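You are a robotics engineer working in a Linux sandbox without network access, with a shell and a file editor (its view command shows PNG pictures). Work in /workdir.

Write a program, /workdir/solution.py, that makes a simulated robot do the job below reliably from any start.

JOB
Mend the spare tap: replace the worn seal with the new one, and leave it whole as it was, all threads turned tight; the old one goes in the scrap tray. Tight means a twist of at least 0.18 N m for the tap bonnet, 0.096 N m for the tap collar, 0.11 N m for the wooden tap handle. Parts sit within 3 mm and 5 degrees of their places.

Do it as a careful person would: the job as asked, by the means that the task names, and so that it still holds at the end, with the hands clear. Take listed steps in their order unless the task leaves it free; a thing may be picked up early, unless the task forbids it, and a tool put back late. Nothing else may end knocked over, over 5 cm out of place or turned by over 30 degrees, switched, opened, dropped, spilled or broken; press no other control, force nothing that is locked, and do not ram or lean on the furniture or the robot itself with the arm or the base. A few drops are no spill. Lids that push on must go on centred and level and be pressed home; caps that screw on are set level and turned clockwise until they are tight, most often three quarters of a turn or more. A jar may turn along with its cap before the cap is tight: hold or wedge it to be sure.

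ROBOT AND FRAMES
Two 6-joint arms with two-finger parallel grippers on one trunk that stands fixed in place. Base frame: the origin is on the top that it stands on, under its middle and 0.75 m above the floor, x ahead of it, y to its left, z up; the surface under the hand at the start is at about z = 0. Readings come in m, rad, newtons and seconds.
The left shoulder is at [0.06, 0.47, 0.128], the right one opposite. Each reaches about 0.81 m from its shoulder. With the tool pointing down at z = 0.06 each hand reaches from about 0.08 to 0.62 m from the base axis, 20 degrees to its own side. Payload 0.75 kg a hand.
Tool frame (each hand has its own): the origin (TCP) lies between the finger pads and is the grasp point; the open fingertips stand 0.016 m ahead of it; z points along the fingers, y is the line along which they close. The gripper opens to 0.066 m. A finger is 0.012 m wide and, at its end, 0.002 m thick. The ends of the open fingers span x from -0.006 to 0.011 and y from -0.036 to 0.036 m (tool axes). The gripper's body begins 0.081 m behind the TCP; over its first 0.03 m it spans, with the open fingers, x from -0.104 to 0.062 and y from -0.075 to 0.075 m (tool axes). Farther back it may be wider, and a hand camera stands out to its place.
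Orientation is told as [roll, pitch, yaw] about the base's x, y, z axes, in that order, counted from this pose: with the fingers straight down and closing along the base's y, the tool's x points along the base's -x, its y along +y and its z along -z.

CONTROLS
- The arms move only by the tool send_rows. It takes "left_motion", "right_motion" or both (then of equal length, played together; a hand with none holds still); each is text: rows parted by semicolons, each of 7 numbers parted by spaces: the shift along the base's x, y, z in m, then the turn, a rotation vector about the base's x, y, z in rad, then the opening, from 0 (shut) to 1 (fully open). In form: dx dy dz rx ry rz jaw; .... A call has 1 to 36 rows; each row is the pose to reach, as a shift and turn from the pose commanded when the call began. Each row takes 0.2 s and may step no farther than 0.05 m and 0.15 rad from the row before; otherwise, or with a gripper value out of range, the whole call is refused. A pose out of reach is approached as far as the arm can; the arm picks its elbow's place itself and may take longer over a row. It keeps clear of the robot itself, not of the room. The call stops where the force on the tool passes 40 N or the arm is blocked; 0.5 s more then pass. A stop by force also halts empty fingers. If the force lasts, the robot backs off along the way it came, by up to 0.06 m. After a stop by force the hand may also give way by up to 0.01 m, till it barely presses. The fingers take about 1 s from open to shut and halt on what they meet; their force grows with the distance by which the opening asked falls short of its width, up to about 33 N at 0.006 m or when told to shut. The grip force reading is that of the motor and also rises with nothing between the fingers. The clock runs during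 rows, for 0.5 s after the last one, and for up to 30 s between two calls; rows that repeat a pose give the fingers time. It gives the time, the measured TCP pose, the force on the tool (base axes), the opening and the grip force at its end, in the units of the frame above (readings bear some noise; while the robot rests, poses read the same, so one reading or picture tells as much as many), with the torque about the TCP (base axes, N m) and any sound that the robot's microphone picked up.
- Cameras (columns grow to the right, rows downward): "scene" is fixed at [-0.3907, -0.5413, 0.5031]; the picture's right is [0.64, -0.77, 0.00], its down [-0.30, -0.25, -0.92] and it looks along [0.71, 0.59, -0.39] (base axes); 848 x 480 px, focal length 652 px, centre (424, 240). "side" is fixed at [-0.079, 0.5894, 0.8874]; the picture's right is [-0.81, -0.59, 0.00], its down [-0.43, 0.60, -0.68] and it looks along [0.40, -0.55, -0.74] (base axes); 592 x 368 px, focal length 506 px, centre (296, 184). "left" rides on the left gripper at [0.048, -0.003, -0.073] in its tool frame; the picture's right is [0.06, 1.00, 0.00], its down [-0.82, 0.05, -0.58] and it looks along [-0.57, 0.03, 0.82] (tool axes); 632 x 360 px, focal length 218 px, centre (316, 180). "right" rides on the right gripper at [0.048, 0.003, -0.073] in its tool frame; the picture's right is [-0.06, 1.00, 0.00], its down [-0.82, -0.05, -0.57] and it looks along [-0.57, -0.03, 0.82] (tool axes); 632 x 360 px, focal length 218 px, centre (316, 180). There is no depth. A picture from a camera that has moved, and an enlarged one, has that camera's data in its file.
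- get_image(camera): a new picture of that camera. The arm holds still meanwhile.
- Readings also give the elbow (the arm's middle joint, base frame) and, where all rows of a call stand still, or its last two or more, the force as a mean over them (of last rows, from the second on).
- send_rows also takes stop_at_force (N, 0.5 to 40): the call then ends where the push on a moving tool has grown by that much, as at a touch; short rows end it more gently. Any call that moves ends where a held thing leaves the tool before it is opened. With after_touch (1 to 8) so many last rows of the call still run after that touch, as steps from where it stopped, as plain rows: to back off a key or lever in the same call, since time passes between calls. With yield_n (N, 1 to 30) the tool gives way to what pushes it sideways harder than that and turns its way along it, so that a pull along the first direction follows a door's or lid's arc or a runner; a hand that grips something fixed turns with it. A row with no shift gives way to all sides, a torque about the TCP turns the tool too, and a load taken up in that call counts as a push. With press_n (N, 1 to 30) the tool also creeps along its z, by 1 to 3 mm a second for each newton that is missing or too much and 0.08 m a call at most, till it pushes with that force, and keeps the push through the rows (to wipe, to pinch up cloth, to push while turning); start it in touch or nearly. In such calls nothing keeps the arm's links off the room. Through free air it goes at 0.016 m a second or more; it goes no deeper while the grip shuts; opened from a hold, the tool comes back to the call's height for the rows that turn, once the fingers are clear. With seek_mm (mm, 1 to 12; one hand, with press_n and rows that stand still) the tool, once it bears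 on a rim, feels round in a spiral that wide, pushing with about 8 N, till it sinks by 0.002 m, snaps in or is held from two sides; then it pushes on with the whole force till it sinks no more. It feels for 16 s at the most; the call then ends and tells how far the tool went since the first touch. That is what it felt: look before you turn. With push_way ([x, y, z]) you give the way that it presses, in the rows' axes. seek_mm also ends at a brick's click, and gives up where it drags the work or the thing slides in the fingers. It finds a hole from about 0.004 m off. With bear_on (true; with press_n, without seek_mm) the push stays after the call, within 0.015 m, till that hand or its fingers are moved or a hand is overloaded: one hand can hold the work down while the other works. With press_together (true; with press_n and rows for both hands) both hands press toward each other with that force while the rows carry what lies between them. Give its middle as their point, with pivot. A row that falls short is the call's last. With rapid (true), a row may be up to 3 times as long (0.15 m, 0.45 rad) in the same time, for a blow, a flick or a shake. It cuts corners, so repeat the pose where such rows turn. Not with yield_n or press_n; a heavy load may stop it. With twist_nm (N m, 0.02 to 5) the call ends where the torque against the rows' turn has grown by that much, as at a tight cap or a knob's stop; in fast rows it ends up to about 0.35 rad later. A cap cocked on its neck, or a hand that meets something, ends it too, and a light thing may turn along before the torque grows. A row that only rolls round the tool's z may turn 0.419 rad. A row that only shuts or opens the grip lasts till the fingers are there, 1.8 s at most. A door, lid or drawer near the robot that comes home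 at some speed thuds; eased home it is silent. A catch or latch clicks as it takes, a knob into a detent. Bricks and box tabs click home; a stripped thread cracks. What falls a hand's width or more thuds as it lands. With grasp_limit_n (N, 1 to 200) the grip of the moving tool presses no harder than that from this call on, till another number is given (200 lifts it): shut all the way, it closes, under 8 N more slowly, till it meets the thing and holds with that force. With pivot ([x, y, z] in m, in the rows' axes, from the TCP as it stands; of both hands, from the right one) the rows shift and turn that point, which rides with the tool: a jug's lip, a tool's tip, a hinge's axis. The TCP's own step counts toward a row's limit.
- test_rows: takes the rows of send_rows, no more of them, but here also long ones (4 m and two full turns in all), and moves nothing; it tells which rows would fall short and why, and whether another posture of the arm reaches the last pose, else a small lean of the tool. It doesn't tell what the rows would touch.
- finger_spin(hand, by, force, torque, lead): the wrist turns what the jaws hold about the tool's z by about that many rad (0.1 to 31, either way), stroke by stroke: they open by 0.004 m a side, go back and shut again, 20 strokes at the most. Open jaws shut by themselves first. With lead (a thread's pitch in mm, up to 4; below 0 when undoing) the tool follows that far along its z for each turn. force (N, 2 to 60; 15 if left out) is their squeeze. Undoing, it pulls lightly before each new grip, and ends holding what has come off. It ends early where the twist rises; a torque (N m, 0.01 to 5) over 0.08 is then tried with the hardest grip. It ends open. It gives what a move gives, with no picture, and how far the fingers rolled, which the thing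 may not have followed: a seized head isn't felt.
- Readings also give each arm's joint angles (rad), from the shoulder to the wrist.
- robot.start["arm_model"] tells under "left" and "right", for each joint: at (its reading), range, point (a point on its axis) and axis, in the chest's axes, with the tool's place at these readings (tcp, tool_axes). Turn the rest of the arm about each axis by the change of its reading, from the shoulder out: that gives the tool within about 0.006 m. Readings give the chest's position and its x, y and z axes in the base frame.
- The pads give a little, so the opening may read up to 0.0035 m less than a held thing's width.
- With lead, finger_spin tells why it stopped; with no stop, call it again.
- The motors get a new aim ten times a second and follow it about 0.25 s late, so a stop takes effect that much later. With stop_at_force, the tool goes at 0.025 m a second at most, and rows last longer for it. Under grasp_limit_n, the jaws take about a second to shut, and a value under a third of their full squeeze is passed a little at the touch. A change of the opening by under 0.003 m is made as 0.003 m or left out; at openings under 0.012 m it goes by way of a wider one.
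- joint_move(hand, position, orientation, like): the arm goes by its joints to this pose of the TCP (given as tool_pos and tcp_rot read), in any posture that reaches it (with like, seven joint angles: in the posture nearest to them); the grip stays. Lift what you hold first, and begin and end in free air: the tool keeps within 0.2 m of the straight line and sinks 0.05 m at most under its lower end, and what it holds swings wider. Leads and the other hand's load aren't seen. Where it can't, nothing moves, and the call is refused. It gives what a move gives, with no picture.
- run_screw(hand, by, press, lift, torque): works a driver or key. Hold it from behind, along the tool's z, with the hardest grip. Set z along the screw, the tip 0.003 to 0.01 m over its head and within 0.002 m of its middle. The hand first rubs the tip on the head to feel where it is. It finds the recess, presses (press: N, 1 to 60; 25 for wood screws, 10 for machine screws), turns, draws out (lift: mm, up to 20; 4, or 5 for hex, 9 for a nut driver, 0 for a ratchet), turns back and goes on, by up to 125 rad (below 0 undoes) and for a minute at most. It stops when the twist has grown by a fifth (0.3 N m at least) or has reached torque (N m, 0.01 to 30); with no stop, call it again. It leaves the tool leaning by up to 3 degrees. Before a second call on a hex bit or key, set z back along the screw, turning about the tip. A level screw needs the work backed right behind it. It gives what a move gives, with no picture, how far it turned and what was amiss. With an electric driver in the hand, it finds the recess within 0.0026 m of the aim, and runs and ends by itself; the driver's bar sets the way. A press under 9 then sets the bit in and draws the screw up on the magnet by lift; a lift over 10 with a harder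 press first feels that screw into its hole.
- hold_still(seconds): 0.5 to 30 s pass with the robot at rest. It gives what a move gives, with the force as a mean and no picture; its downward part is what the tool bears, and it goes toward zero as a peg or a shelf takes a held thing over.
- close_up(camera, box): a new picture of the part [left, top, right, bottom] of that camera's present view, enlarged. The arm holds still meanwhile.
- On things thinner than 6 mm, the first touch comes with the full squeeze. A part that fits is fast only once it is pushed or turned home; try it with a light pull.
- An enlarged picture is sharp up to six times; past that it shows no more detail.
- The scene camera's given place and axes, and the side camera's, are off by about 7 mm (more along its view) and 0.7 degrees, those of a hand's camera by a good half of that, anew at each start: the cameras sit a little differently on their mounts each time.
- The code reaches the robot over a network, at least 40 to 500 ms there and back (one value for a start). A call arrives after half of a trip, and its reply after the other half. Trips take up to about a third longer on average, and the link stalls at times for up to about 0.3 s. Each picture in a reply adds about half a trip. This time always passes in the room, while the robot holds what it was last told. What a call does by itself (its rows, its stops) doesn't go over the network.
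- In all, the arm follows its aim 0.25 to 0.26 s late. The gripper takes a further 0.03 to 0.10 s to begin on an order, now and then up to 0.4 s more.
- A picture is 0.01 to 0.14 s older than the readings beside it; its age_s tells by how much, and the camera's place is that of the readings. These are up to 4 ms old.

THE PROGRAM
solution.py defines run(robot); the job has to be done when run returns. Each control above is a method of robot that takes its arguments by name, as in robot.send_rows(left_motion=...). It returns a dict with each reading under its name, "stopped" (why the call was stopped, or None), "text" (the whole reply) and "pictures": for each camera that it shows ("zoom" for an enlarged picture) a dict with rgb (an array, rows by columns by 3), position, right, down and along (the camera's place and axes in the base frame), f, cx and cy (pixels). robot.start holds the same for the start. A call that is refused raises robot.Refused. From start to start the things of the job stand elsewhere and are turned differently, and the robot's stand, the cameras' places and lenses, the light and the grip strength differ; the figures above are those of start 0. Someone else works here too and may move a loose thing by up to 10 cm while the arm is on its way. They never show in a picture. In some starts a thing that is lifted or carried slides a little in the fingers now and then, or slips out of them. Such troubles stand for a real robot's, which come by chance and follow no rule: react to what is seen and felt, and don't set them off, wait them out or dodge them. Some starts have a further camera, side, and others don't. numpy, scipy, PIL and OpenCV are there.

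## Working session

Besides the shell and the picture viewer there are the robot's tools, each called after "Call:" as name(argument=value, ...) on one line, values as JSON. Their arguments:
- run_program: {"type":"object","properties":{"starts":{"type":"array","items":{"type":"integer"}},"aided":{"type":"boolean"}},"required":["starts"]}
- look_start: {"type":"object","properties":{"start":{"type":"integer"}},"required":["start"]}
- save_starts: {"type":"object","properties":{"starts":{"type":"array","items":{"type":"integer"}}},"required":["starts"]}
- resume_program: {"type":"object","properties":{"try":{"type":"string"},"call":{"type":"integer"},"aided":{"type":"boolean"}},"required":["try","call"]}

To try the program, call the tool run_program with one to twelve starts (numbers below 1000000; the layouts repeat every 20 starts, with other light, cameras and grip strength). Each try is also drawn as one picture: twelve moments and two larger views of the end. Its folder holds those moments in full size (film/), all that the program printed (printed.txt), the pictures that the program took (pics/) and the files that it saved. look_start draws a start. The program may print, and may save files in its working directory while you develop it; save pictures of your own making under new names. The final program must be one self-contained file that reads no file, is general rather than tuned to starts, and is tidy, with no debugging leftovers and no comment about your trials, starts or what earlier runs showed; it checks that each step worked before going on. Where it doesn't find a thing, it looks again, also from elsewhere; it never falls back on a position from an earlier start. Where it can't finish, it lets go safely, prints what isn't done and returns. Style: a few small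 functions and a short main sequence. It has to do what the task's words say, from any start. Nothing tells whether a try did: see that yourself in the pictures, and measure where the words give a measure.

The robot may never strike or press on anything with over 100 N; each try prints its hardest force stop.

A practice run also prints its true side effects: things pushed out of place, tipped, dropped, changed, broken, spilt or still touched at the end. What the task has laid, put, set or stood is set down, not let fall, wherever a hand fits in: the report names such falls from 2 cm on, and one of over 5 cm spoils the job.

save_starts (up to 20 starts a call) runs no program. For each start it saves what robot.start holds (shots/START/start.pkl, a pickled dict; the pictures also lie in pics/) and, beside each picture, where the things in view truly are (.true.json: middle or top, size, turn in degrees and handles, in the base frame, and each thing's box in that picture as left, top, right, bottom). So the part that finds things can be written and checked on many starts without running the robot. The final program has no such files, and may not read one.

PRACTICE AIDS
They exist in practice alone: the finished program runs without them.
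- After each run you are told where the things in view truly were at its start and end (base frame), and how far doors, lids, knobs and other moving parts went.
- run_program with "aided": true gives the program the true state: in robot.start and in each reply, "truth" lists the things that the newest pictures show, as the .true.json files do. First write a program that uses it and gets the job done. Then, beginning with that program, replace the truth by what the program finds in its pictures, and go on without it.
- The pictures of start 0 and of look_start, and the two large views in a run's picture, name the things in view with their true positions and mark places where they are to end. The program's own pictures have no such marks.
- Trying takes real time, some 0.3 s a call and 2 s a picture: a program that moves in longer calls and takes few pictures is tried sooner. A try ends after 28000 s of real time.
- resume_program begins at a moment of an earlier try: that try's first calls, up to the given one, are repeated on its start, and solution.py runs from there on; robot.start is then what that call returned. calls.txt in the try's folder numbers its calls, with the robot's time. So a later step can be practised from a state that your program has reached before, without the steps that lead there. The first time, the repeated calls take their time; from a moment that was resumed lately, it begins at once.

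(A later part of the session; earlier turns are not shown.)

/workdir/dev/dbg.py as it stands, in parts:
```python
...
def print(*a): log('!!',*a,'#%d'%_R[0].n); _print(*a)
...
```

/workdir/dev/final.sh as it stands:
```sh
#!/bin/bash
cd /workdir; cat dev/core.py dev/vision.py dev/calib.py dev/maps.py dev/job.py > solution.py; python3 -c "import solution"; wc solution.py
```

```bash
cd /workdir && sed -n 371,740p dev/job.py
```

```text
    for turn, lean, side in itertools.product(turns, leans, (1, -1)):
        axes = tilted(bearing + turn, lean)
        places = stations(arm, part, foot, axes, own, side)
        cost = 0.05 * abs(turn) + 0.5 * abs(askew(axes.T @ own)) + strain(arm, places[2] + 0.05 * UP, axes)
        cost += sum(0.25 * ((side * axes[:, 1] @ old + 1) / 2) ** 6 + 0.25 * (axes[:, 1] @ old) ** 8 for old in arm.tried)
        if part not in arm.stack:
            cost += max(crowding(things, part, place, axes) for place in (places[0], places[2], places[2] + 0.012 * UP))
            cost += (under(free, places[2] + tips @ axes.T) == 0).mean() + 0.1 * (under(free, places[2][None] - 0.1 * axes.T) == 0).mean()
        yield cost, axes, places


def centre(arm, part, foot, axes, own):
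    """Bring the open fingers round a part, and return where it is."""
    for _ in range(4):
        arm.settle(grasp_place(part, foot, axes, own), axes, within=0.0009)
        foot = sight(arm, part.shape, foot, 0.004, 0.002 if part.thread else 0, own)
        if norm(arm.off(grasp_place(part, foot, axes, own), axes)[:3] * [1, 1, 0.6]) < 0.0013:
            break
    return foot


def clasp(arm, part, foot, axes, own=STANDING):
    """Centre the fingers on a part and shut them; afresh if the hand has crept up or down meanwhile."""
    for _ in range(3):
        arm.grip(part.width + 0.01)
        foot = centre(arm, part, foot, axes, own)
        arm.grip(0)
        if lying(own) or abs(arm.off(grasp_place(part, foot, axes, own), axes)[2]) < (0.004 if part.thread else 0.0014):
            break
    arm.relax()
    place, axes = arm.pose()
    arm.held = (foot - place) @ axes, axes.T @ own
    return foot


def inspect(arm, part, foot, own):
    """Choose how to take a part and look at it from two places. Returns its pose, and the hand's axes and stations."""
    mounted = part in arm.stack
    axes, places = cheapest(arm, grasps(arm, part, foot, own))
    _, hover, grasp = places - foot
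    arm.tried.append(axes[:, 1] * np.copysign(1, (places[0] - places[1]) @ axes[:, 1] + 1e-6))
    arm.grip(part.room)
    travel(arm, places[0], axes)
    if mounted:
        foot = sight(arm, stacked(arm.stack), arm.tap, 0.028, 0.008) + part.seat * UP
    foot = sight(arm, part.shape, foot, 0.003 if mounted else 0.014, 0.006, own)
    aside = enlarged(arm, part.shape, foot, 0.004, own)
    arm.go(foot + hover, axes)
    views = [enlarged(arm, part.shape, foot, 0.005, own), aside]
    if mounted or lying(own):
        foot, own, score = fit(views, part.shape, foot, [0.005] * 3, own)
    else:
        foot, own, score = standing(views, part, foot + half_way(part.shape) * own[:, 2], [0.005] * 3)
    if score < (SEEN if mounted else SURE):
        raise Trouble("not seen where it should be")
    return foot, own, axes, hover, grasp


def approach(arm, part, foot, expected):
    """Bring the open fingers round a part; by another way if it turns out to stand on its other end."""
    for _ in range(3):
        foot, own, axes, hover, grasp = inspect(arm, part, foot, expected)
        if own[:, 2] @ expected[:, 2] > 0:
            break
        expected = own
    else:
        raise Trouble("it is not clear which end is up")
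    from_side = part is HANDLE and not lying(own)
    arm.settle(foot + at(hover, grasp[2] if from_side else hover[2]), axes, within=0.002)
    if from_side or part in arm.stack:
        arm.go(foot + grasp, axes, pace=0.015)
    else:
        slide(arm, foot + grasp - 0.002 * axes[:, 2], axes, 0.007, axes[:, 2], 0.008 if lying(own) else 0.003)
    return foot, own, axes


def comes_away(arm):
    """Whether the held part follows a light pull."""
    height = arm.pose()[0][2]
    arm.send([np.zeros(6)] * 14, press_n=2, push_way=[0, 0, 1])
    return arm.pose()[0][2] > height + 0.0015


def unscrew(arm, part, foot):
    """Turn a part off stroke by stroke. The push on it keeps the loose stand from sliding."""
    lead, risen = part.pitch * STROKE / np.pi, max(foot[2] - part.seat - arm.tap[2], 0)
    for stroke in range(1, 12):
        arm.grip(part.width + 0.01)
        arm.roll(STROKE, about=FINGERTIPS[0])
        foot = clasp(arm, part, foot, level(arm)) + lead * UP
        arm.roll(-STROKE, about=FINGERTIPS[0], wait=3, press_n=6)
        if risen + stroke * lead > part.thread and comes_away(arm):
            return
    raise Trouble("it does not come off")


def lift_off(arm, part, axes):
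    """Draw the held part up till it is clear of the stem."""
    place, now = arm.pose()
    slide(arm, at(place, max(resting_place(arm, part, arm.tap + (STEM_TOP + 0.008) * UP, now)[2], place[2])), axes)


def locate(arm, part):
    if part in arm.stack:
        return arm.tap + part.seat * UP, STANDING
    return arm.places.pop(part, None) or find_loose(arm, part)


def pick(arm, part, foot, own):
    """Take a part off the tap, or up from where it lies."""
    mounted = part in arm.stack
    foot, own, axes = approach(arm, part, foot, own)
    if mounted and part.thread:
        arm.levels.setdefault(part, foot[2] - part.seat)
        arm.tap = at(foot, np.median([*arm.levels.values()]))
        unscrew(arm, part, foot)
        axes = level(arm)
    else:
        foot = clasp(arm, part, foot, axes, own)
    if mounted or on_stem(arm, foot):
        lift_off(arm, part, axes)
    else:
        slide(arm, grasp_place(part, foot, axes, own) + 0.012 * UP, axes)
    if mounted:
        arm.stack.remove(part)
    arm.tried.clear()


# Putting parts down

def in_hand(arm, part):
    """See how the part sits between the fingers now. The handle, if it lay on its side, may have swung round them."""
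    place, axes = arm.pose()
    foot, own = place + axes @ arm.held[0], axes @ arm.held[1]
    view, angles = enlarged(arm, part.shape, foot, 0.008, own), [0]
    if part is HANDLE and abs(askew(arm.held[1])) > 0.3:
        angles = np.linspace(-0.45, 0.45, 7)
    fits = [fit([view], part.shape, place + swing @ (foot - place), [0.007] * 3, swing @ own, 0.04 * (part is HANDLE))
            for swing in rot(np.outer(angles, axes[:, 1]))]
    foot, own, score = max(fits, key=lambda found: found[2])
    if score > FOUND:
        arm.held = (foot - place) @ axes, axes.T @ own
    return score > FOUND


def doubled(arm):
    """Whether the rim of a second ring shows under the one that is held."""
    place, axes = arm.pose()
    foot = place + axes @ arm.held[0]
    view, arc = enlarged(arm, RING, foot, 0.008), 0.0112 * heading(yaw_of(axes) + np.pi + np.linspace(-0.9, 0.9, 30))
    return max(wire_match(view, edge_field(view, 2), foot + arc - depth * UP) for depth in np.linspace(0.005, 0.007, 5)) > 0.35


def touch_down(arm):
    """Lower the hand till a second light push gets it no farther."""
    for _ in range(4):
        height = arm.pose()[0][2]
        arm.shift(-0.026 * UP, pace=0.002, stop_at_force=5)
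        if arm.pose()[0][2] > height - 0.0015:
            return


def righting_lean(arm, part):
    """The lean of the tool at which the held part, let go, settles on its foot; or else on its side, as a first half turn."""
    tilt, slack = askew(arm.held[1]), max(np.arctan2(part.width / 2, half_way(part.shape)) - 0.5, 0)
    lean, (least, most) = tilt - np.clip(tilt, -slack, slack), (-1.25, 1.25) if part is HANDLE else (-0.65, 0.85)
    if least < lean < most:
        return lean, True
    return np.clip(tilt - np.sign(tilt) * np.pi / 2, -0.6, 0.8), False


def resting_place(arm, part, spot, axes):
    """Where the TCP is when the held part touches down at a spot."""
    (radii, heights), slope = np.transpose(part.shape[0]) / 1000, (axes @ arm.held[1])[2, 2]
    return spot + (radii * np.sqrt(max(1 - slope ** 2, 0)) - heights * slope).max() * UP - axes @ arm.held[0]


def landings(arm, part, spot):
    """The ways to set the held part down at a spot, with their costs. On its side it is best left with its top to the robot."""
    things = obstacles(arm)
    for turn in np.linspace(-2.8, 2.8, 29):
        axes = tilted(arm.bearing(spot) + turn, righting_lean(arm, part)[0])
        place = resting_place(arm, part, spot, axes)
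        cost = 0.05 * abs(turn) + 0.3 * axes[0] @ arm.held[1][:, 2] + strain(arm, place, axes) + crowding(things, part, place, axes)
        yield cost, axes, [place + 0.04 * UP, place]


def set_down(arm, part, spot):
    """Set the held part down at a spot, and return its foot and axes as they are seen then."""
    axes, places = cheapest(arm, landings(arm, part, spot))
    travel(arm, places[0], axes)
    in_hand(arm, part)
    if part is WASHER and arm.stack and abs(askew(arm.held[1])) < 0.07 and doubled(arm):
        mount(arm, part)
        raise Trouble("the seal has come along with it")
    lean, stands = righting_lean(arm, part)
    axes = tilted(yaw_of(axes), lean)
    if part is HANDLE and stands:
        axes = rot(np.cross(axes @ arm.held[1][:, 2], UP)) @ axes
    arm.settle(resting_place(arm, part, spot, axes) + 0.012 * UP, axes, within=0.002)
    touch_down(arm)
    place, axes = arm.pose()
    if (place - resting_place(arm, part, spot, axes))[2] > 0.009:
        raise Trouble("something lies where it was to go")
    arm.grip(part.width + 0.014)
    arm.grip(part.room)
    length = axes @ arm.held[1][:, 2]
    own = STANDING if stands else tipped(np.arctan2(length[1], length[0]))
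    middle = at(place + axes @ arm.held[0] + half_way(part.shape) * length, spot[2])
    return sight(arm, part.shape, rest_on(part, middle, own), 0.014, 0.007, own), own


def park(arm, part):
    arm.places[part] = set_down(arm, part, free_spot(arm, part))


def check_tray(arm, place, radius):
    """From over a place in the tray, no bare table may show round it."""
    travel(arm, at(place, TRAVEL), upright(arm.bearing(place)))
    view, points = arm.look(), place + radius * heading(np.linspace(0, 2 * np.pi, 60))
    colours = sample(view.rgb, view.pixel(points)[None])[0]
    if (bare(colours, table_colour(arm, arm.ground)) & view.shows(points)).mean() > 0.1:
        raise Trouble("the tray is not where it was")


def in_tray(arm, part, foot, own):
    """Whether a part lies within the tray's corners, and plainly shows there to a closer look."""
    if cv2.pointPolygonTest(arm.tray[:, :2].astype(np.float32), foot[:2], True) < 0.01:
        return False
    travel(arm, at(foot, TRAVEL), upright(arm.bearing(foot)))
    view = enlarged(arm, part.shape, foot, 0.01, own)
    foot, own, score = fit([view], part.shape, foot, [0.01, 0.01, 0.004], own, 0.1)
    return score > 0.55 and colour_fits(arm, view, part, foot, own)


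def scrap(arm, part):
    middle = arm.tray.mean(0)
    check_tray(arm, middle, 0.04)
    check_tray(arm, set_down(arm, part, middle)[0], 0.02)


def lower_on(arm, part):
    """Thread the held part over the stem, down to its seat or to where its thread begins."""
    over, bearing = arm.tap + (STEM_TOP + 0.01) * UP, arm.bearing(arm.tap)
    travel(arm, grasp_place(part, over + 0.01 * UP, upright(bearing)) - 0.04 * heading(bearing), upright(bearing))
    arm.roll(-STROKE)
    axes, shape = level(arm), stacked(arm.stack)
    arm.settle(grasp_place(part, over, axes) - 0.022 * axes[:, 0], axes, within=0.002)
    arm.tap = sight(arm, shape, sight(arm, shape, arm.tap, 0.016), 0.002)
    if not in_hand(arm, part) or abs(askew(arm.held[1])) > 0.07:
        raise Trouble("it has turned in the fingers")
    held = axes @ arm.held[0]
    arm.settle(arm.tap + (STEM_TOP + 0.008) * UP - held, axes, within=0.002)
    arm.settle(arm.tap + (STEM_TOP + 0.003) * UP - held, axes, within=0.0005)
    end = arm.tap + (part.seat + part.thread + 0.001) * UP - held
    try:
        slide(arm, end, axes, 0.003)
    except Trouble:
        if not arm.holds():
            raise
        arm.send([np.zeros(6)] * 2, press_n=5, seek_mm=2)
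        slide(arm, at(arm.pose()[0], end[2]), axes, 0.003)


def turn_in(arm, part, pace):
    """One clockwise stroke under a light push. True once the part resists with well over its twist, or with
    enough of it while the fingers slip."""
    while arm.wrist() < STROKE - 0.1:
        arm.roll(min(arm.wrist() + 32 * pace, STROKE), pace=pace, about=FINGERTIPS[0], wait=3, press_n=5, twist_nm=0.1)
        twists = []
        while (twists or arm.stopped) and len(twists) < 14 and arm.wrist() < STROKE + 0.3:
            arm.send([np.r_[0, 0, 0, 0.025 * arm.aim()]])
            twists.append((arm.get("torque")[2] - FRICTION) / part.twist)
            if len(twists) > 2 and np.mean(twists[-3:]) > 1.5 or len(twists) == 14 and np.mean(twists[-6:]) > 1.15:
                return True
    return False


def screw_on(arm, part):
    lead, foot = part.pitch * STROKE / np.pi, arm.tap + (part.seat + part.thread) * UP
    for stroke in range(1, 10):
        if turn_in(arm, part, 0.3 if (stroke + 1) * lead < part.thread else 0.07):
            return
        if stroke == 1 and comes_away(arm):
            raise Trouble("its thread does not take")
        arm.grip(part.width + 0.01)
        arm.roll(-STROKE, about=FINGERTIPS[0])
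        foot = clasp(arm, part, foot - lead * UP, level(arm))
    raise Trouble("it does not get tight")


def mount(arm, part):
    for _ in range(3):
        if abs(askew(arm.held[1])) > 0.07:
            park(arm, part)
            pick(arm, part, *locate(arm, part))
    lower_on(arm, part)
    if part.thread:
        screw_on(arm, part)
    arm.grip(part.width + 0.014)
    seat = arm.tap + part.seat * UP
    if sight(arm, part.shape, seat, depth=0.005)[2] > seat[2] + 0.003:
        raise Trouble("it is not down on its seat")
    arm.stack.append(part)
    arm.grip(part.room)


# The job

def let_go(arm, part):
    """Empty the hand: what is fast on the tap stays there, anything else is set down. Then draw the arm back."""
    if arm.holds():
        place, axes = arm.pose()
        if not on_stem(arm, place + axes @ FINGERTIPS - part.grasp * UP):
            park(arm, part)
        elif comes_away(arm):
            lift_off(arm, part, axes)
            park(arm, part)
    arm.grip(part.room)
    home(arm)


def persist(arm, step, part):
    """Carry a step out; if it goes wrong, empty the hand, see where everything is now, and begin it again."""
    arm.near = None
    for arm.attempt in range(ATTEMPTS):
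        try:
            if arm.attempt:
                let_go(arm, part)
            if arm.attempt or arm.first is None:
                take_stock(arm, part)
            foot, own = locate(arm, part)
            if step is not scrap or not in_tray(arm, part, foot, own):
                pick(arm, part, foot, own)
                step(arm, part)
            return True
        except (Trouble, arm.robot.Refused) as trouble:
            print(f"{part.name}: {trouble}")
            if arm.pose()[0][2] < HIGH - 0.04:
                arm.near = arm.pose()[0]
    return False


def finish(arm, part):
    """Get an arm out of the way with an empty hand."""
    for _ in range(3):
        try:
            return let_go(arm, part)
        except (Trouble, arm.robot.Refused) as trouble:
            print(f"{arm.side} arm: {trouble}")


def run(robot):
    stack = [WORN, WASHER, BONNET, COLLAR, HANDLE]
    left, right = Worker(robot, "left", stack), Worker(robot, "right", stack)
    steps = [(right, park, part) for part in (HANDLE, COLLAR, BONNET, WASHER)] + [(left, scrap, WORN)]
    steps += [(right, mount, part) for part in (SEAL, WASHER, BONNET, COLLAR, HANDLE)]
    finish(left, WORN)
    finish(right, HANDLE)
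    while steps:
        arm, step, part = steps[0]
        left.tap, right.tray = right.tap, left.tray
        if not persist(arm, step, part):
            print("Not done:", "; ".join(f"{step.__name__} the {part.name}" for _, step, part in steps))
            return finish(arm, part)
        steps.pop(0)
        if not steps or steps[0][0] is not arm:
            finish(arm, part)
```

```bash
cd /workdir && dev/final.sh && cp solution.py dev/old/final_v11.py && grep -nE "open\(|import |truth|pickle" solution.py; grep -E "^[0-9]|trouble|seal|Not done" runs/045_start223/printed.txt | head -20
```

```text
 1280  8326 61038 solution.py
7:import itertools
8:from dataclasses import dataclass
10:import cv2
11:import numpy as np
12:from scipy.optimize import least_squares
13:from scipy.spatial.transform import Rotation
worn seal: resumed
```

Call:
run_program(starts=[300,301,302,303,304,305,306,307,308,309,310,311])

```text
start 300: the program ran to its end; ended at 1241 s after 997 calls; force stops 0; side effects: none; picture: runs/046_start300/film.png
truly, at the start (base frame, m): spare tap stand middle [0.217, -0.088, 0.076], turned -87.0 degrees; new seal middle [0.195, -0.315, 0.027], turned -108.0 degrees; tap bonnet middle [0.217, -0.088, 0.117], turned -87.0 degrees; tap collar middle [0.217, -0.088, 0.14], turned -87.0 degrees; wooden tap handle middle [0.217, -0.088, 0.193], turned -87.0 degrees; tap scrap top [0.232, 0.118, 0.004], turned -73.0 degrees; scrap tray middle [0.232, 0.118, 0.013], turned -73.0 degrees; spare tap leaflet middle [0.49, -0.146, 0.133], turned -100.0 degrees; seal board middle [0.195, -0.315, 0.017], turned -108.0 degrees
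truly, at the end (base frame, m): spare tap stand middle [0.217, -0.088, 0.076], turned -87.0 degrees; new seal middle [0.216, -0.088, 0.115], turned 66.0 degrees; tap bonnet middle [0.217, -0.088, 0.117], turned -42.0 degrees; tap collar middle [0.217, -0.088, 0.14], turned -37.0 degrees; wooden tap handle middle [0.217, -0.088, 0.193], turned -44.0 degrees; worn seal middle [0.235, 0.124, 0.007], turned -166.0 degrees; tap scrap top [0.232, 0.118, 0.004], turned -73.0 degrees; seal board middle [0.195, -0.315, 0.017], turned -108.0 degrees

start 301: the program ran to its end; ended at 1361 s after 992 calls; force stops 0; side effects: none; picture: runs/046_start301/film.png
truly, at the start (base frame, m): spare tap stand middle [0.236, -0.078, 0.076], turned -50.0 degrees; new seal middle [0.248, -0.35, 0.027], turned -119.0 degrees; tap bonnet middle [0.236, -0.078, 0.117], turned -50.0 degrees; tap collar middle [0.236, -0.078, 0.14], turned -50.0 degrees; wooden tap handle middle [0.236, -0.078, 0.193], turned -50.0 degrees; tap scrap top [0.31, 0.179, 0.004], turned -93.0 degrees; scrap tray middle [0.31, 0.179, 0.013], turned -93.0 degrees; seal board middle [0.248, -0.35, 0.017], turned -119.0 degrees; spare tap leaflet middle [0.596, -0.097, 0.133], turned -99.0 degrees
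truly, at the end (base frame, m): spare tap stand middle [0.236, -0.078, 0.076], turned -50.0 degrees; tap bonnet middle [0.236, -0.078, 0.117], turned 23.0 degrees; tap collar middle [0.236, -0.078, 0.14], turned 22.0 degrees; wooden tap handle middle [0.236, -0.078, 0.193], turned -143.0 degrees; worn seal middle [0.314, 0.178, 0.007], turned -133.0 degrees; tap scrap top [0.31, 0.179, 0.004], turned -93.0 degrees; seal board middle [0.248, -0.35, 0.017], turned -119.0 degrees; scrap tray middle [0.31, 0.179, 0.013], turned -93.0 degrees

start 302: the program ran to its end; ended at 1329 s after 967 calls; force stops 0; side effects: none; picture: runs/046_start302/film.png
truly, at the start (base frame, m): spare tap stand middle [0.267, -0.079, 0.076], turned -142.0 degrees; new seal middle [0.248, -0.35, 0.027], turned -85.0 degrees; tap bonnet middle [0.267, -0.079, 0.117], turned -142.0 degrees; tap collar middle [0.267, -0.079, 0.14], turned -142.0 degrees; wooden tap handle middle [0.267, -0.079, 0.193], turned -142.0 degrees; tap scrap top [0.336, 0.186, 0.004], turned -94.0 degrees; scrap tray middle [0.336, 0.186, 0.013], turned -94.0 degrees; seal board middle [0.248, -0.35, 0.017], turned -85.0 degrees; spare tap leaflet middle [0.595, -0.159, 0.133], turned -96.0 degrees
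truly, at the end (base frame, m): spare tap stand middle [0.267, -0.078, 0.076], turned -142.0 degrees; new seal middle [0.267, -0.079, 0.115], turned 87.0 degrees; tap bonnet middle [0.267, -0.078, 0.117], turned -89.0 degrees; tap collar middle [0.267, -0.078, 0.14], turned -83.0 degrees; wooden tap handle middle [0.267, -0.078, 0.193], turned 126.0 degrees; worn seal middle [0.343, 0.181, 0.007], turned 126.0 degrees; tap scrap top [0.337, 0.186, 0.004], turned -93.0 degrees; seal board middle [0.248, -0.35, 0.017], turned -85.0 degrees; scrap tray middle [0.337, 0.186, 0.013], turned -93.0 degrees

start 303: the program ran to its end; ended at 1136 s after 958 calls; force stops 0; side effects: none; picture: runs/046_start303/film.png
truly, at the start (base frame, m): spare tap stand middle [0.187, -0.081, 0.076], turned -109.0 degrees; new seal middle [0.182, -0.358, 0.027], turned -108.0 degrees; tap bonnet middle [0.187, -0.081, 0.117], turned -109.0 degrees; tap collar middle [0.187, -0.081, 0.14], turned -109.0 degrees; wooden tap handle middle [0.187, -0.081, 0.193], turned -109.0 degrees; tap scrap top [0.211, 0.135, 0.004], turned -69.0 degrees; seal board middle [0.182, -0.358, 0.017], turned -108.0 degrees; spare tap leaflet middle [0.497, -0.053, 0.133], turned -91.0 degrees
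truly, at the end (base frame, m): spare tap stand middle [0.186, -0.081, 0.076], turned -109.0 degrees; new seal middle [0.186, -0.082, 0.115], turned 67.0 degrees; friction washer middle [0.186, -0.081, 0.121], turned 33.0 degrees; tap bonnet middle [0.186, -0.081, 0.117], turned -42.0 degrees; tap collar middle [0.186, -0.081, 0.14], turned -34.0 degrees; wooden tap handle middle [0.186, -0.081, 0.193], turned 163.0 degrees; worn seal middle [0.212, 0.129, 0.007], turned 171.0 degrees; tap scrap top [0.211, 0.135, 0.004], turned -69.0 degrees; seal board middle [0.182, -0.358, 0.017], turned -108.0 degrees

start 304: the program ran to its end; ended at 1283 s after 1042 calls; force stops 0; side effects: none; picture: runs/046_start304/film.png
truly, at the start (base frame, m): spare tap stand middle [0.166, -0.066, 0.076], turned -55.0 degrees; new seal middle [0.095, -0.314, 0.027], turned -102.0 degrees; tap bonnet middle [0.166, -0.066, 0.117], turned -55.0 degrees; tap collar middle [0.166, -0.066, 0.14], turned -55.0 degrees; wooden tap handle middle [0.166, -0.066, 0.193], turned -55.0 degrees; tap scrap top [0.131, 0.139, 0.004], turned -86.0 degrees; spare tap leaflet middle [0.393, -0.054, 0.133], turned -88.0 degrees; scrap tray middle [0.131, 0.139, 0.013], turned -86.0 degrees; seal board middle [0.095, -0.314, 0.017], turned -102.0 degrees
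truly, at the end (base frame, m): spare tap stand middle [0.166, -0.067, 0.076], turned -55.0 degrees; new seal middle [0.166, -0.067, 0.115], turned 39.0 degrees; friction washer middle [0.167, -0.066, 0.121], turned 92.0 degrees; tap bonnet middle [0.166, -0.067, 0.117], turned 69.0 degrees; tap collar middle [0.166, -0.067, 0.14], turned 0.0 degrees; wooden tap handle middle [0.166, -0.067, 0.193], turned -167.0 degrees; worn seal middle [0.132, 0.142, 0.007], turned -122.0 degrees; tap scrap top [0.131, 0.139, 0.004], turned -86.0 degrees; seal board middle [0.096, -0.313, 0.017], turned -102.0 degrees
bonnet: not seen where it should be

start 305: the program ran to its end; ended at 1231 s after 974 calls; force stops 0; side effects: none; picture: runs/046_start305/film.png
truly, at the start (base frame, m): spare tap stand middle [0.201, -0.041, 0.076], turned -64.0 degrees; new seal middle [0.179, -0.232, 0.027], turned -56.0 degrees; tap bonnet middle [0.201, -0.041, 0.117], turned -64.0 degrees; tap collar middle [0.201, -0.041, 0.14], turned -64.0 degrees; wooden tap handle middle [0.201, -0.041, 0.193], turned -64.0 degrees; tap scrap top [0.227, 0.262, 0.004], turned -96.0 degrees; spare tap leaflet middle [0.494, 0.073, 0.133], turned -99.0 degrees; scrap tray middle [0.227, 0.262, 0.013], turned -96.0 degrees; seal board middle [0.179, -0.232, 0.017], turned -56.0 degrees
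truly, at the end (base frame, m): spare tap stand middle [0.2, -0.041, 0.076], turned -64.0 degrees; new seal middle [0.2, -0.042, 0.115], turned 99.0 degrees; tap bonnet middle [0.2, -0.041, 0.117], turned -5.0 degrees; tap collar middle [0.2, -0.041, 0.14], turned -3.0 degrees; wooden tap handle middle [0.2, -0.041, 0.193], turned -157.0 degrees; worn seal middle [0.228, 0.26, 0.007], turned -124.0 degrees; tap scrap top [0.227, 0.261, 0.004], turned -96.0 degrees; scrap tray middle [0.227, 0.261, 0.013], turned -96.0 degrees; seal board middle [0.179, -0.232, 0.017], turned -56.0 degrees

start 306: the program ran to its end; ended at 1756 s after 1444 calls; force stops 0; side effects: none; picture: runs/046_start306/film.png
truly, at the start (base frame, m): spare tap stand middle [0.268, -0.088, 0.076], turned -127.0 degrees; new seal middle [0.2, -0.313, 0.027], turned -58.0 degrees; tap bonnet middle [0.268, -0.088, 0.117], turned -127.0 degrees; tap collar middle [0.268, -0.088, 0.14], turned -127.0 degrees; wooden tap handle middle [0.268, -0.088, 0.193], turned -127.0 degrees; tap scrap top [0.226, 0.129, 0.004], turned -117.0 degrees; scrap tray middle [0.226, 0.129, 0.013], turned -117.0 degrees; spare tap leaflet middle [0.495, -0.084, 0.133], turned -91.0 degrees; seal board middle [0.2, -0.313, 0.017], turned -58.0 degrees
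truly, at the end (base frame, m): spare tap stand middle [0.264, -0.082, 0.076], turned -129.0 degrees; new seal middle [0.264, -0.082, 0.115], turned 104.0 degrees; friction washer middle [0.264, -0.082, 0.121], turned 29.0 degrees; tap bonnet middle [0.264, -0.082, 0.117], turned -81.0 degrees; tap collar middle [0.264, -0.082, 0.14], turned -73.0 degrees; wooden tap handle middle [0.264, -0.082, 0.193], turned -45.0 degrees; worn seal middle [0.224, 0.127, 0.007], turned 133.0 degrees; tap scrap top [0.226, 0.129, 0.004], turned -117.0 degrees; seal board middle [0.201, -0.312, 0.017], turned -58.0 degrees
handle: its thread does not take
handle: the held thing left the tool
handle: the held thing left the tool

start 307: the program ran to its end; ended at 1837 s after 1239 calls; force stops 0; side effects: none; picture: runs/046_start307/film.png
truly, at the start (base frame, m): spare tap stand middle [0.142, -0.001, 0.076], turned -90.0 degrees; new seal middle [0.134, -0.312, 0.027], turned -64.0 degrees; tap bonnet middle [0.142, -0.001, 0.117], turned -90.0 degrees; tap collar middle [0.142, -0.001, 0.14], turned -90.0 degrees; wooden tap handle middle [0.142, -0.001, 0.193], turned -90.0 degrees; tap scrap top [0.209, 0.236, 0.004], turned -99.0 degrees; spare tap leaflet middle [0.439, -0.124, 0.133], turned -101.0 degrees; scrap tray middle [0.209, 0.236, 0.013], turned -99.0 degrees; seal board middle [0.134, -0.312, 0.017], turned -64.0 degrees
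truly, at the end (base frame, m): spare tap stand middle [0.14, 0.0, 0.076], turned -91.0 degrees; new seal middle [0.14, 0.0, 0.115], turned -66.0 degrees; tap bonnet middle [0.14, 0.0, 0.117], turned 5.0 degrees; tap collar middle [0.14, 0.0, 0.14], turned -31.0 degrees; wooden tap handle middle [0.14, 0.0, 0.193], turned 78.0 degrees; worn seal middle [0.209, 0.232, 0.007], turned -70.0 degrees; tap scrap top [0.209, 0.236, 0.004], turned -99.0 degrees; seal board middle [0.134, -0.312, 0.017], turned -64.0 degrees; scrap tray middle [0.209, 0.236, 0.013], turned -99.0 degrees
handle: the held thing left the tool
new seal: the held thing left the tool

start 308: the program ran to its end; ended at 1335 s after 1040 calls; force stops 0; side effects: none; picture: runs/046_start308/film.png
truly, at the start (base frame, m): spare tap stand middle [0.213, -0.068, 0.076], turned -142.0 degrees; new seal middle [0.234, -0.266, 0.027], turned -61.0 degrees; tap bonnet middle [0.213, -0.068, 0.117], turned -142.0 degrees; tap collar middle [0.213, -0.068, 0.14], turned -142.0 degrees; wooden tap handle middle [0.213, -0.068, 0.193], turned -142.0 degrees; tap scrap top [0.29, 0.241, 0.004], turned -103.0 degrees; spare tap leaflet middle [0.545, -0.104, 0.133], turned -77.0 degrees; seal board middle [0.234, -0.266, 0.017], turned -61.0 degrees; scrap tray middle [0.29, 0.241, 0.013], turned -103.0 degrees
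truly, at the end (base frame, m): spare tap stand middle [0.213, -0.068, 0.076], turned -142.0 degrees; new seal middle [0.212, -0.069, 0.115], turned 108.0 degrees; tap bonnet middle [0.213, -0.068, 0.117], turned -76.0 degrees; tap collar middle [0.213, -0.068, 0.14], turned -68.0 degrees; wooden tap handle middle [0.213, -0.068, 0.193], turned 120.0 degrees; worn seal middle [0.286, 0.239, 0.007], turned 141.0 degrees; tap scrap top [0.29, 0.241, 0.004], turned -103.0 degrees; seal board middle [0.234, -0.265, 0.017], turned -61.0 degrees; scrap tray middle [0.29, 0.241, 0.013], turned -103.0 degrees
handle: it has turned in the fingers

start 309: the program ran to its end; ended at 1152 s after 982 calls; force stops 0; side effects: none; picture: runs/046_start309/film.png
truly, at the start (base frame, m): spare tap stand middle [0.209, -0.052, 0.076], turned -114.0 degrees; new seal middle [0.245, -0.299, 0.027], turned -106.0 degrees; tap bonnet middle [0.209, -0.052, 0.117], turned -114.0 degrees; tap collar middle [0.209, -0.052, 0.14], turned -114.0 degrees; wooden tap handle middle [0.209, -0.052, 0.193], turned -114.0 degrees; tap scrap top [0.311, 0.204, 0.004], turned -110.0 degrees; scrap tray middle [0.311, 0.204, 0.013], turned -110.0 degrees; spare tap leaflet middle [0.542, -0.006, 0.133], turned -94.0 degrees; seal board middle [0.245, -0.299, 0.017], turned -106.0 degrees
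truly, at the end (base frame, m): spare tap stand middle [0.207, -0.053, 0.076], turned -113.0 degrees; new seal middle [0.207, -0.053, 0.115], turned 69.0 degrees; friction washer middle [0.207, -0.054, 0.121], turned 32.0 degrees; tap bonnet middle [0.207, -0.053, 0.117], turned -41.0 degrees; tap collar middle [0.207, -0.053, 0.14], turned -40.0 degrees; wooden tap handle middle [0.207, -0.053, 0.193], turned 157.0 degrees; worn seal middle [0.311, 0.206, 0.007], turned 173.0 degrees; tap scrap top [0.311, 0.204, 0.004], turned -110.0 degrees; seal board middle [0.245, -0.299, 0.017], turned -106.0 degrees; scrap tray middle [0.311, 0.204, 0.013], turned -110.0 degrees

start 310: the program ran to its end; ended at 1233 s after 998 calls; force stops 0; side effects: none; picture: runs/046_start310/film.png
truly, at the start (base frame, m): spare tap stand middle [0.303, -0.091, 0.076], turned -54.0 degrees; new seal middle [0.257, -0.341, 0.027], turned -95.0 degrees; tap bonnet middle [0.303, -0.091, 0.117], turned -54.0 degrees; tap collar middle [0.303, -0.091, 0.14], turned -54.0 degrees; wooden tap handle middle [0.303, -0.091, 0.193], turned -54.0 degrees; tap scrap top [0.354, 0.15, 0.004], turned -93.0 degrees; scrap tray middle [0.354, 0.15, 0.013], turned -93.0 degrees; seal board middle [0.257, -0.341, 0.017], turned -95.0 degrees; spare tap leaflet middle [0.598, -0.002, 0.133], turned -81.0 degrees
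truly, at the end (base frame, m): spare tap stand middle [0.303, -0.091, 0.076], turned -54.0 degrees; new seal middle [0.302, -0.091, 0.115], turned 76.0 degrees; friction washer middle [0.302, -0.091, 0.121], turned 90.0 degrees; tap bonnet middle [0.303, -0.091, 0.117], turned 17.0 degrees; tap collar middle [0.303, -0.091, 0.14], turned 20.0 degrees; wooden tap handle middle [0.303, -0.091, 0.193], turned -144.0 degrees; worn seal middle [0.357, 0.148, 0.007], turned -162.0 degrees; tap scrap top [0.354, 0.15, 0.004], turned -93.0 degrees; seal board middle [0.258, -0.341, 0.017], turned -95.0 degrees

start 311: the program ran to its end; ended at 1241 s after 1009 calls; force stops 0; side effects: none; picture: runs/046_start311/film.png
truly, at the start (base frame, m): spare tap stand middle [0.149, -0.143, 0.076], turned -93.0 degrees; new seal middle [0.161, -0.322, 0.027], turned -63.0 degrees; tap bonnet middle [0.149, -0.143, 0.117], turned -93.0 degrees; tap collar middle [0.149, -0.143, 0.14], turned -93.0 degrees; wooden tap handle middle [0.149, -0.143, 0.193], turned -93.0 degrees; tap scrap top [0.248, 0.179, 0.004], turned -106.0 degrees; seal board middle [0.161, -0.322, 0.017], turned -63.0 degrees; spare tap leaflet middle [0.492, -0.091, 0.133], turned -83.0 degrees; scrap tray middle [0.248, 0.179, 0.013], turned -106.0 degrees
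truly, at the end (base frame, m): spare tap stand middle [0.149, -0.143, 0.076], turned -93.0 degrees; new seal middle [0.149, -0.143, 0.115], turned 104.0 degrees; tap bonnet middle [0.149, -0.143, 0.117], turned -38.0 degrees; tap collar middle [0.149, -0.143, 0.14], turned -35.0 degrees; wooden tap handle middle [0.149, -0.143, 0.193], turned 167.0 degrees; worn seal middle [0.25, 0.175, 0.007], turned -173.0 degrees; tap scrap top [0.247, 0.179, 0.004], turned -106.0 degrees; seal board middle [0.161, -0.322, 0.017], turned -63.0 degrees; scrap tray middle [0.247, 0.179, 0.013], turned -106.0 degrees
```

```bash
cd /workdir && cmp solution.py dev/old/final_v11.py && echo same; ls runs/046_start306 runs/046_start306/film | head -50; for s in 300 301 302 303 304 305 306 307 308 309 310 311; do echo "== $s"; cat runs/046_start$s/printed.txt; done
```

```text
same
runs/046_start306:
calls.txt
film
film.png
pics
printed.txt
solution.py

runs/046_start306/film:
00_0s.png
01_48s.png
02_101s.png
03_164s.png
04_253s.png
05_392s.png
06_627s.png
07_773s.png
08_962s.png
09_1188s.png
10_1466s.png
11_1756s.png
== 300
== 301
== 302
== 303
== 304
bonnet: not seen where it should be
== 305
== 306
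handle: its thread does not take
handle: the held thing left the tool
handle: the held thing left the tool
== 307
handle: the held thing left the tool
new seal: the held thing left the tool
== 308
handle: it has turned in the fingers
== 309
== 310
== 311
```

View /workdir/runs/046_start306/film.png

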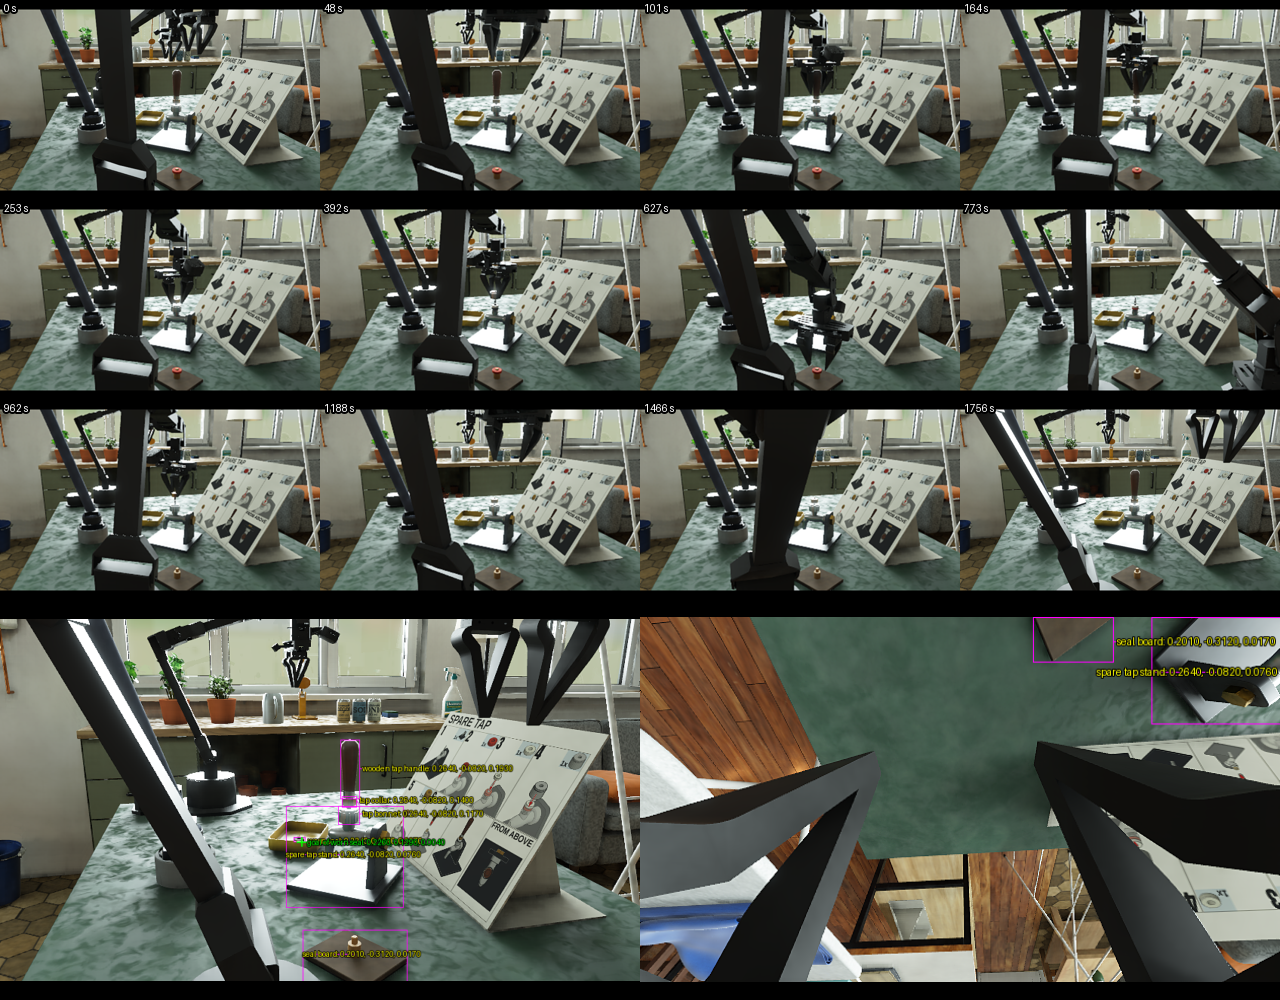

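```bash
cd /workdir && head -5 runs/046_start306/calls.txt | cut -c1-400; echo ...; sed -n '900,915p' runs/046_start300/calls.txt | cut -c1-400; ls runs/046_start300/pics | wc -l; ls runs/046_start300/pics | tail -5
```

```text
1 1.2 s send_rows
2 2.5 s send_rows
3 6.3 s send_rows
4 8.0 s send_rows
5 9.6 s send_rows
...
900 1082.9 s send_rows
901 1084.9 s send_rows
902 1086.7 s send_rows
903 1088.6 s send_rows
904 1090.0 s send_rows
905 1092.1 s send_rows
906 1093.1 s send_rows
907 1094.0 s send_rows
908 1094.1 s close_up
909 1094.5 s close_up
910 1094.9 s close_up
911 1096.2 s send_rows
912 1097.0 s send_rows
913 1097.8 s send_rows
914 1098.7 s send_rows
915 1099.6 s send_rows
294
967_zoom.png
968_zoom.json
968_zoom.png
989_zoom.json
989_zoom.png
```

```bash
cd /workdir && python3 - <<'E'
import glob, numpy as np
from PIL import Image, ImageDraw
tiles=[]
for s in range(300,312):
    f=sorted(glob.glob(f'runs/046_start{s}/film/*.png'))
    a,b=(Image.open(p).convert('RGB') for p in (f[0],f[-1]))
    t=Image.blend(a,b,0.5).resize((636,360)); ImageDraw.Draw(t).text((5,5),str(s),fill=(255,255,0)); tiles.append(t)
for n in (0,1):
    m=Image.new('RGB',(636*2,360*3))
    for k,t in enumerate(tiles[6*n:6*n+6]): m.paste(t,(636*(k%2),360*(k//2)))
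    m.save(f'pics/blend046_{n}.png')
print(a.size)
E
```

```text
(640, 400)
```

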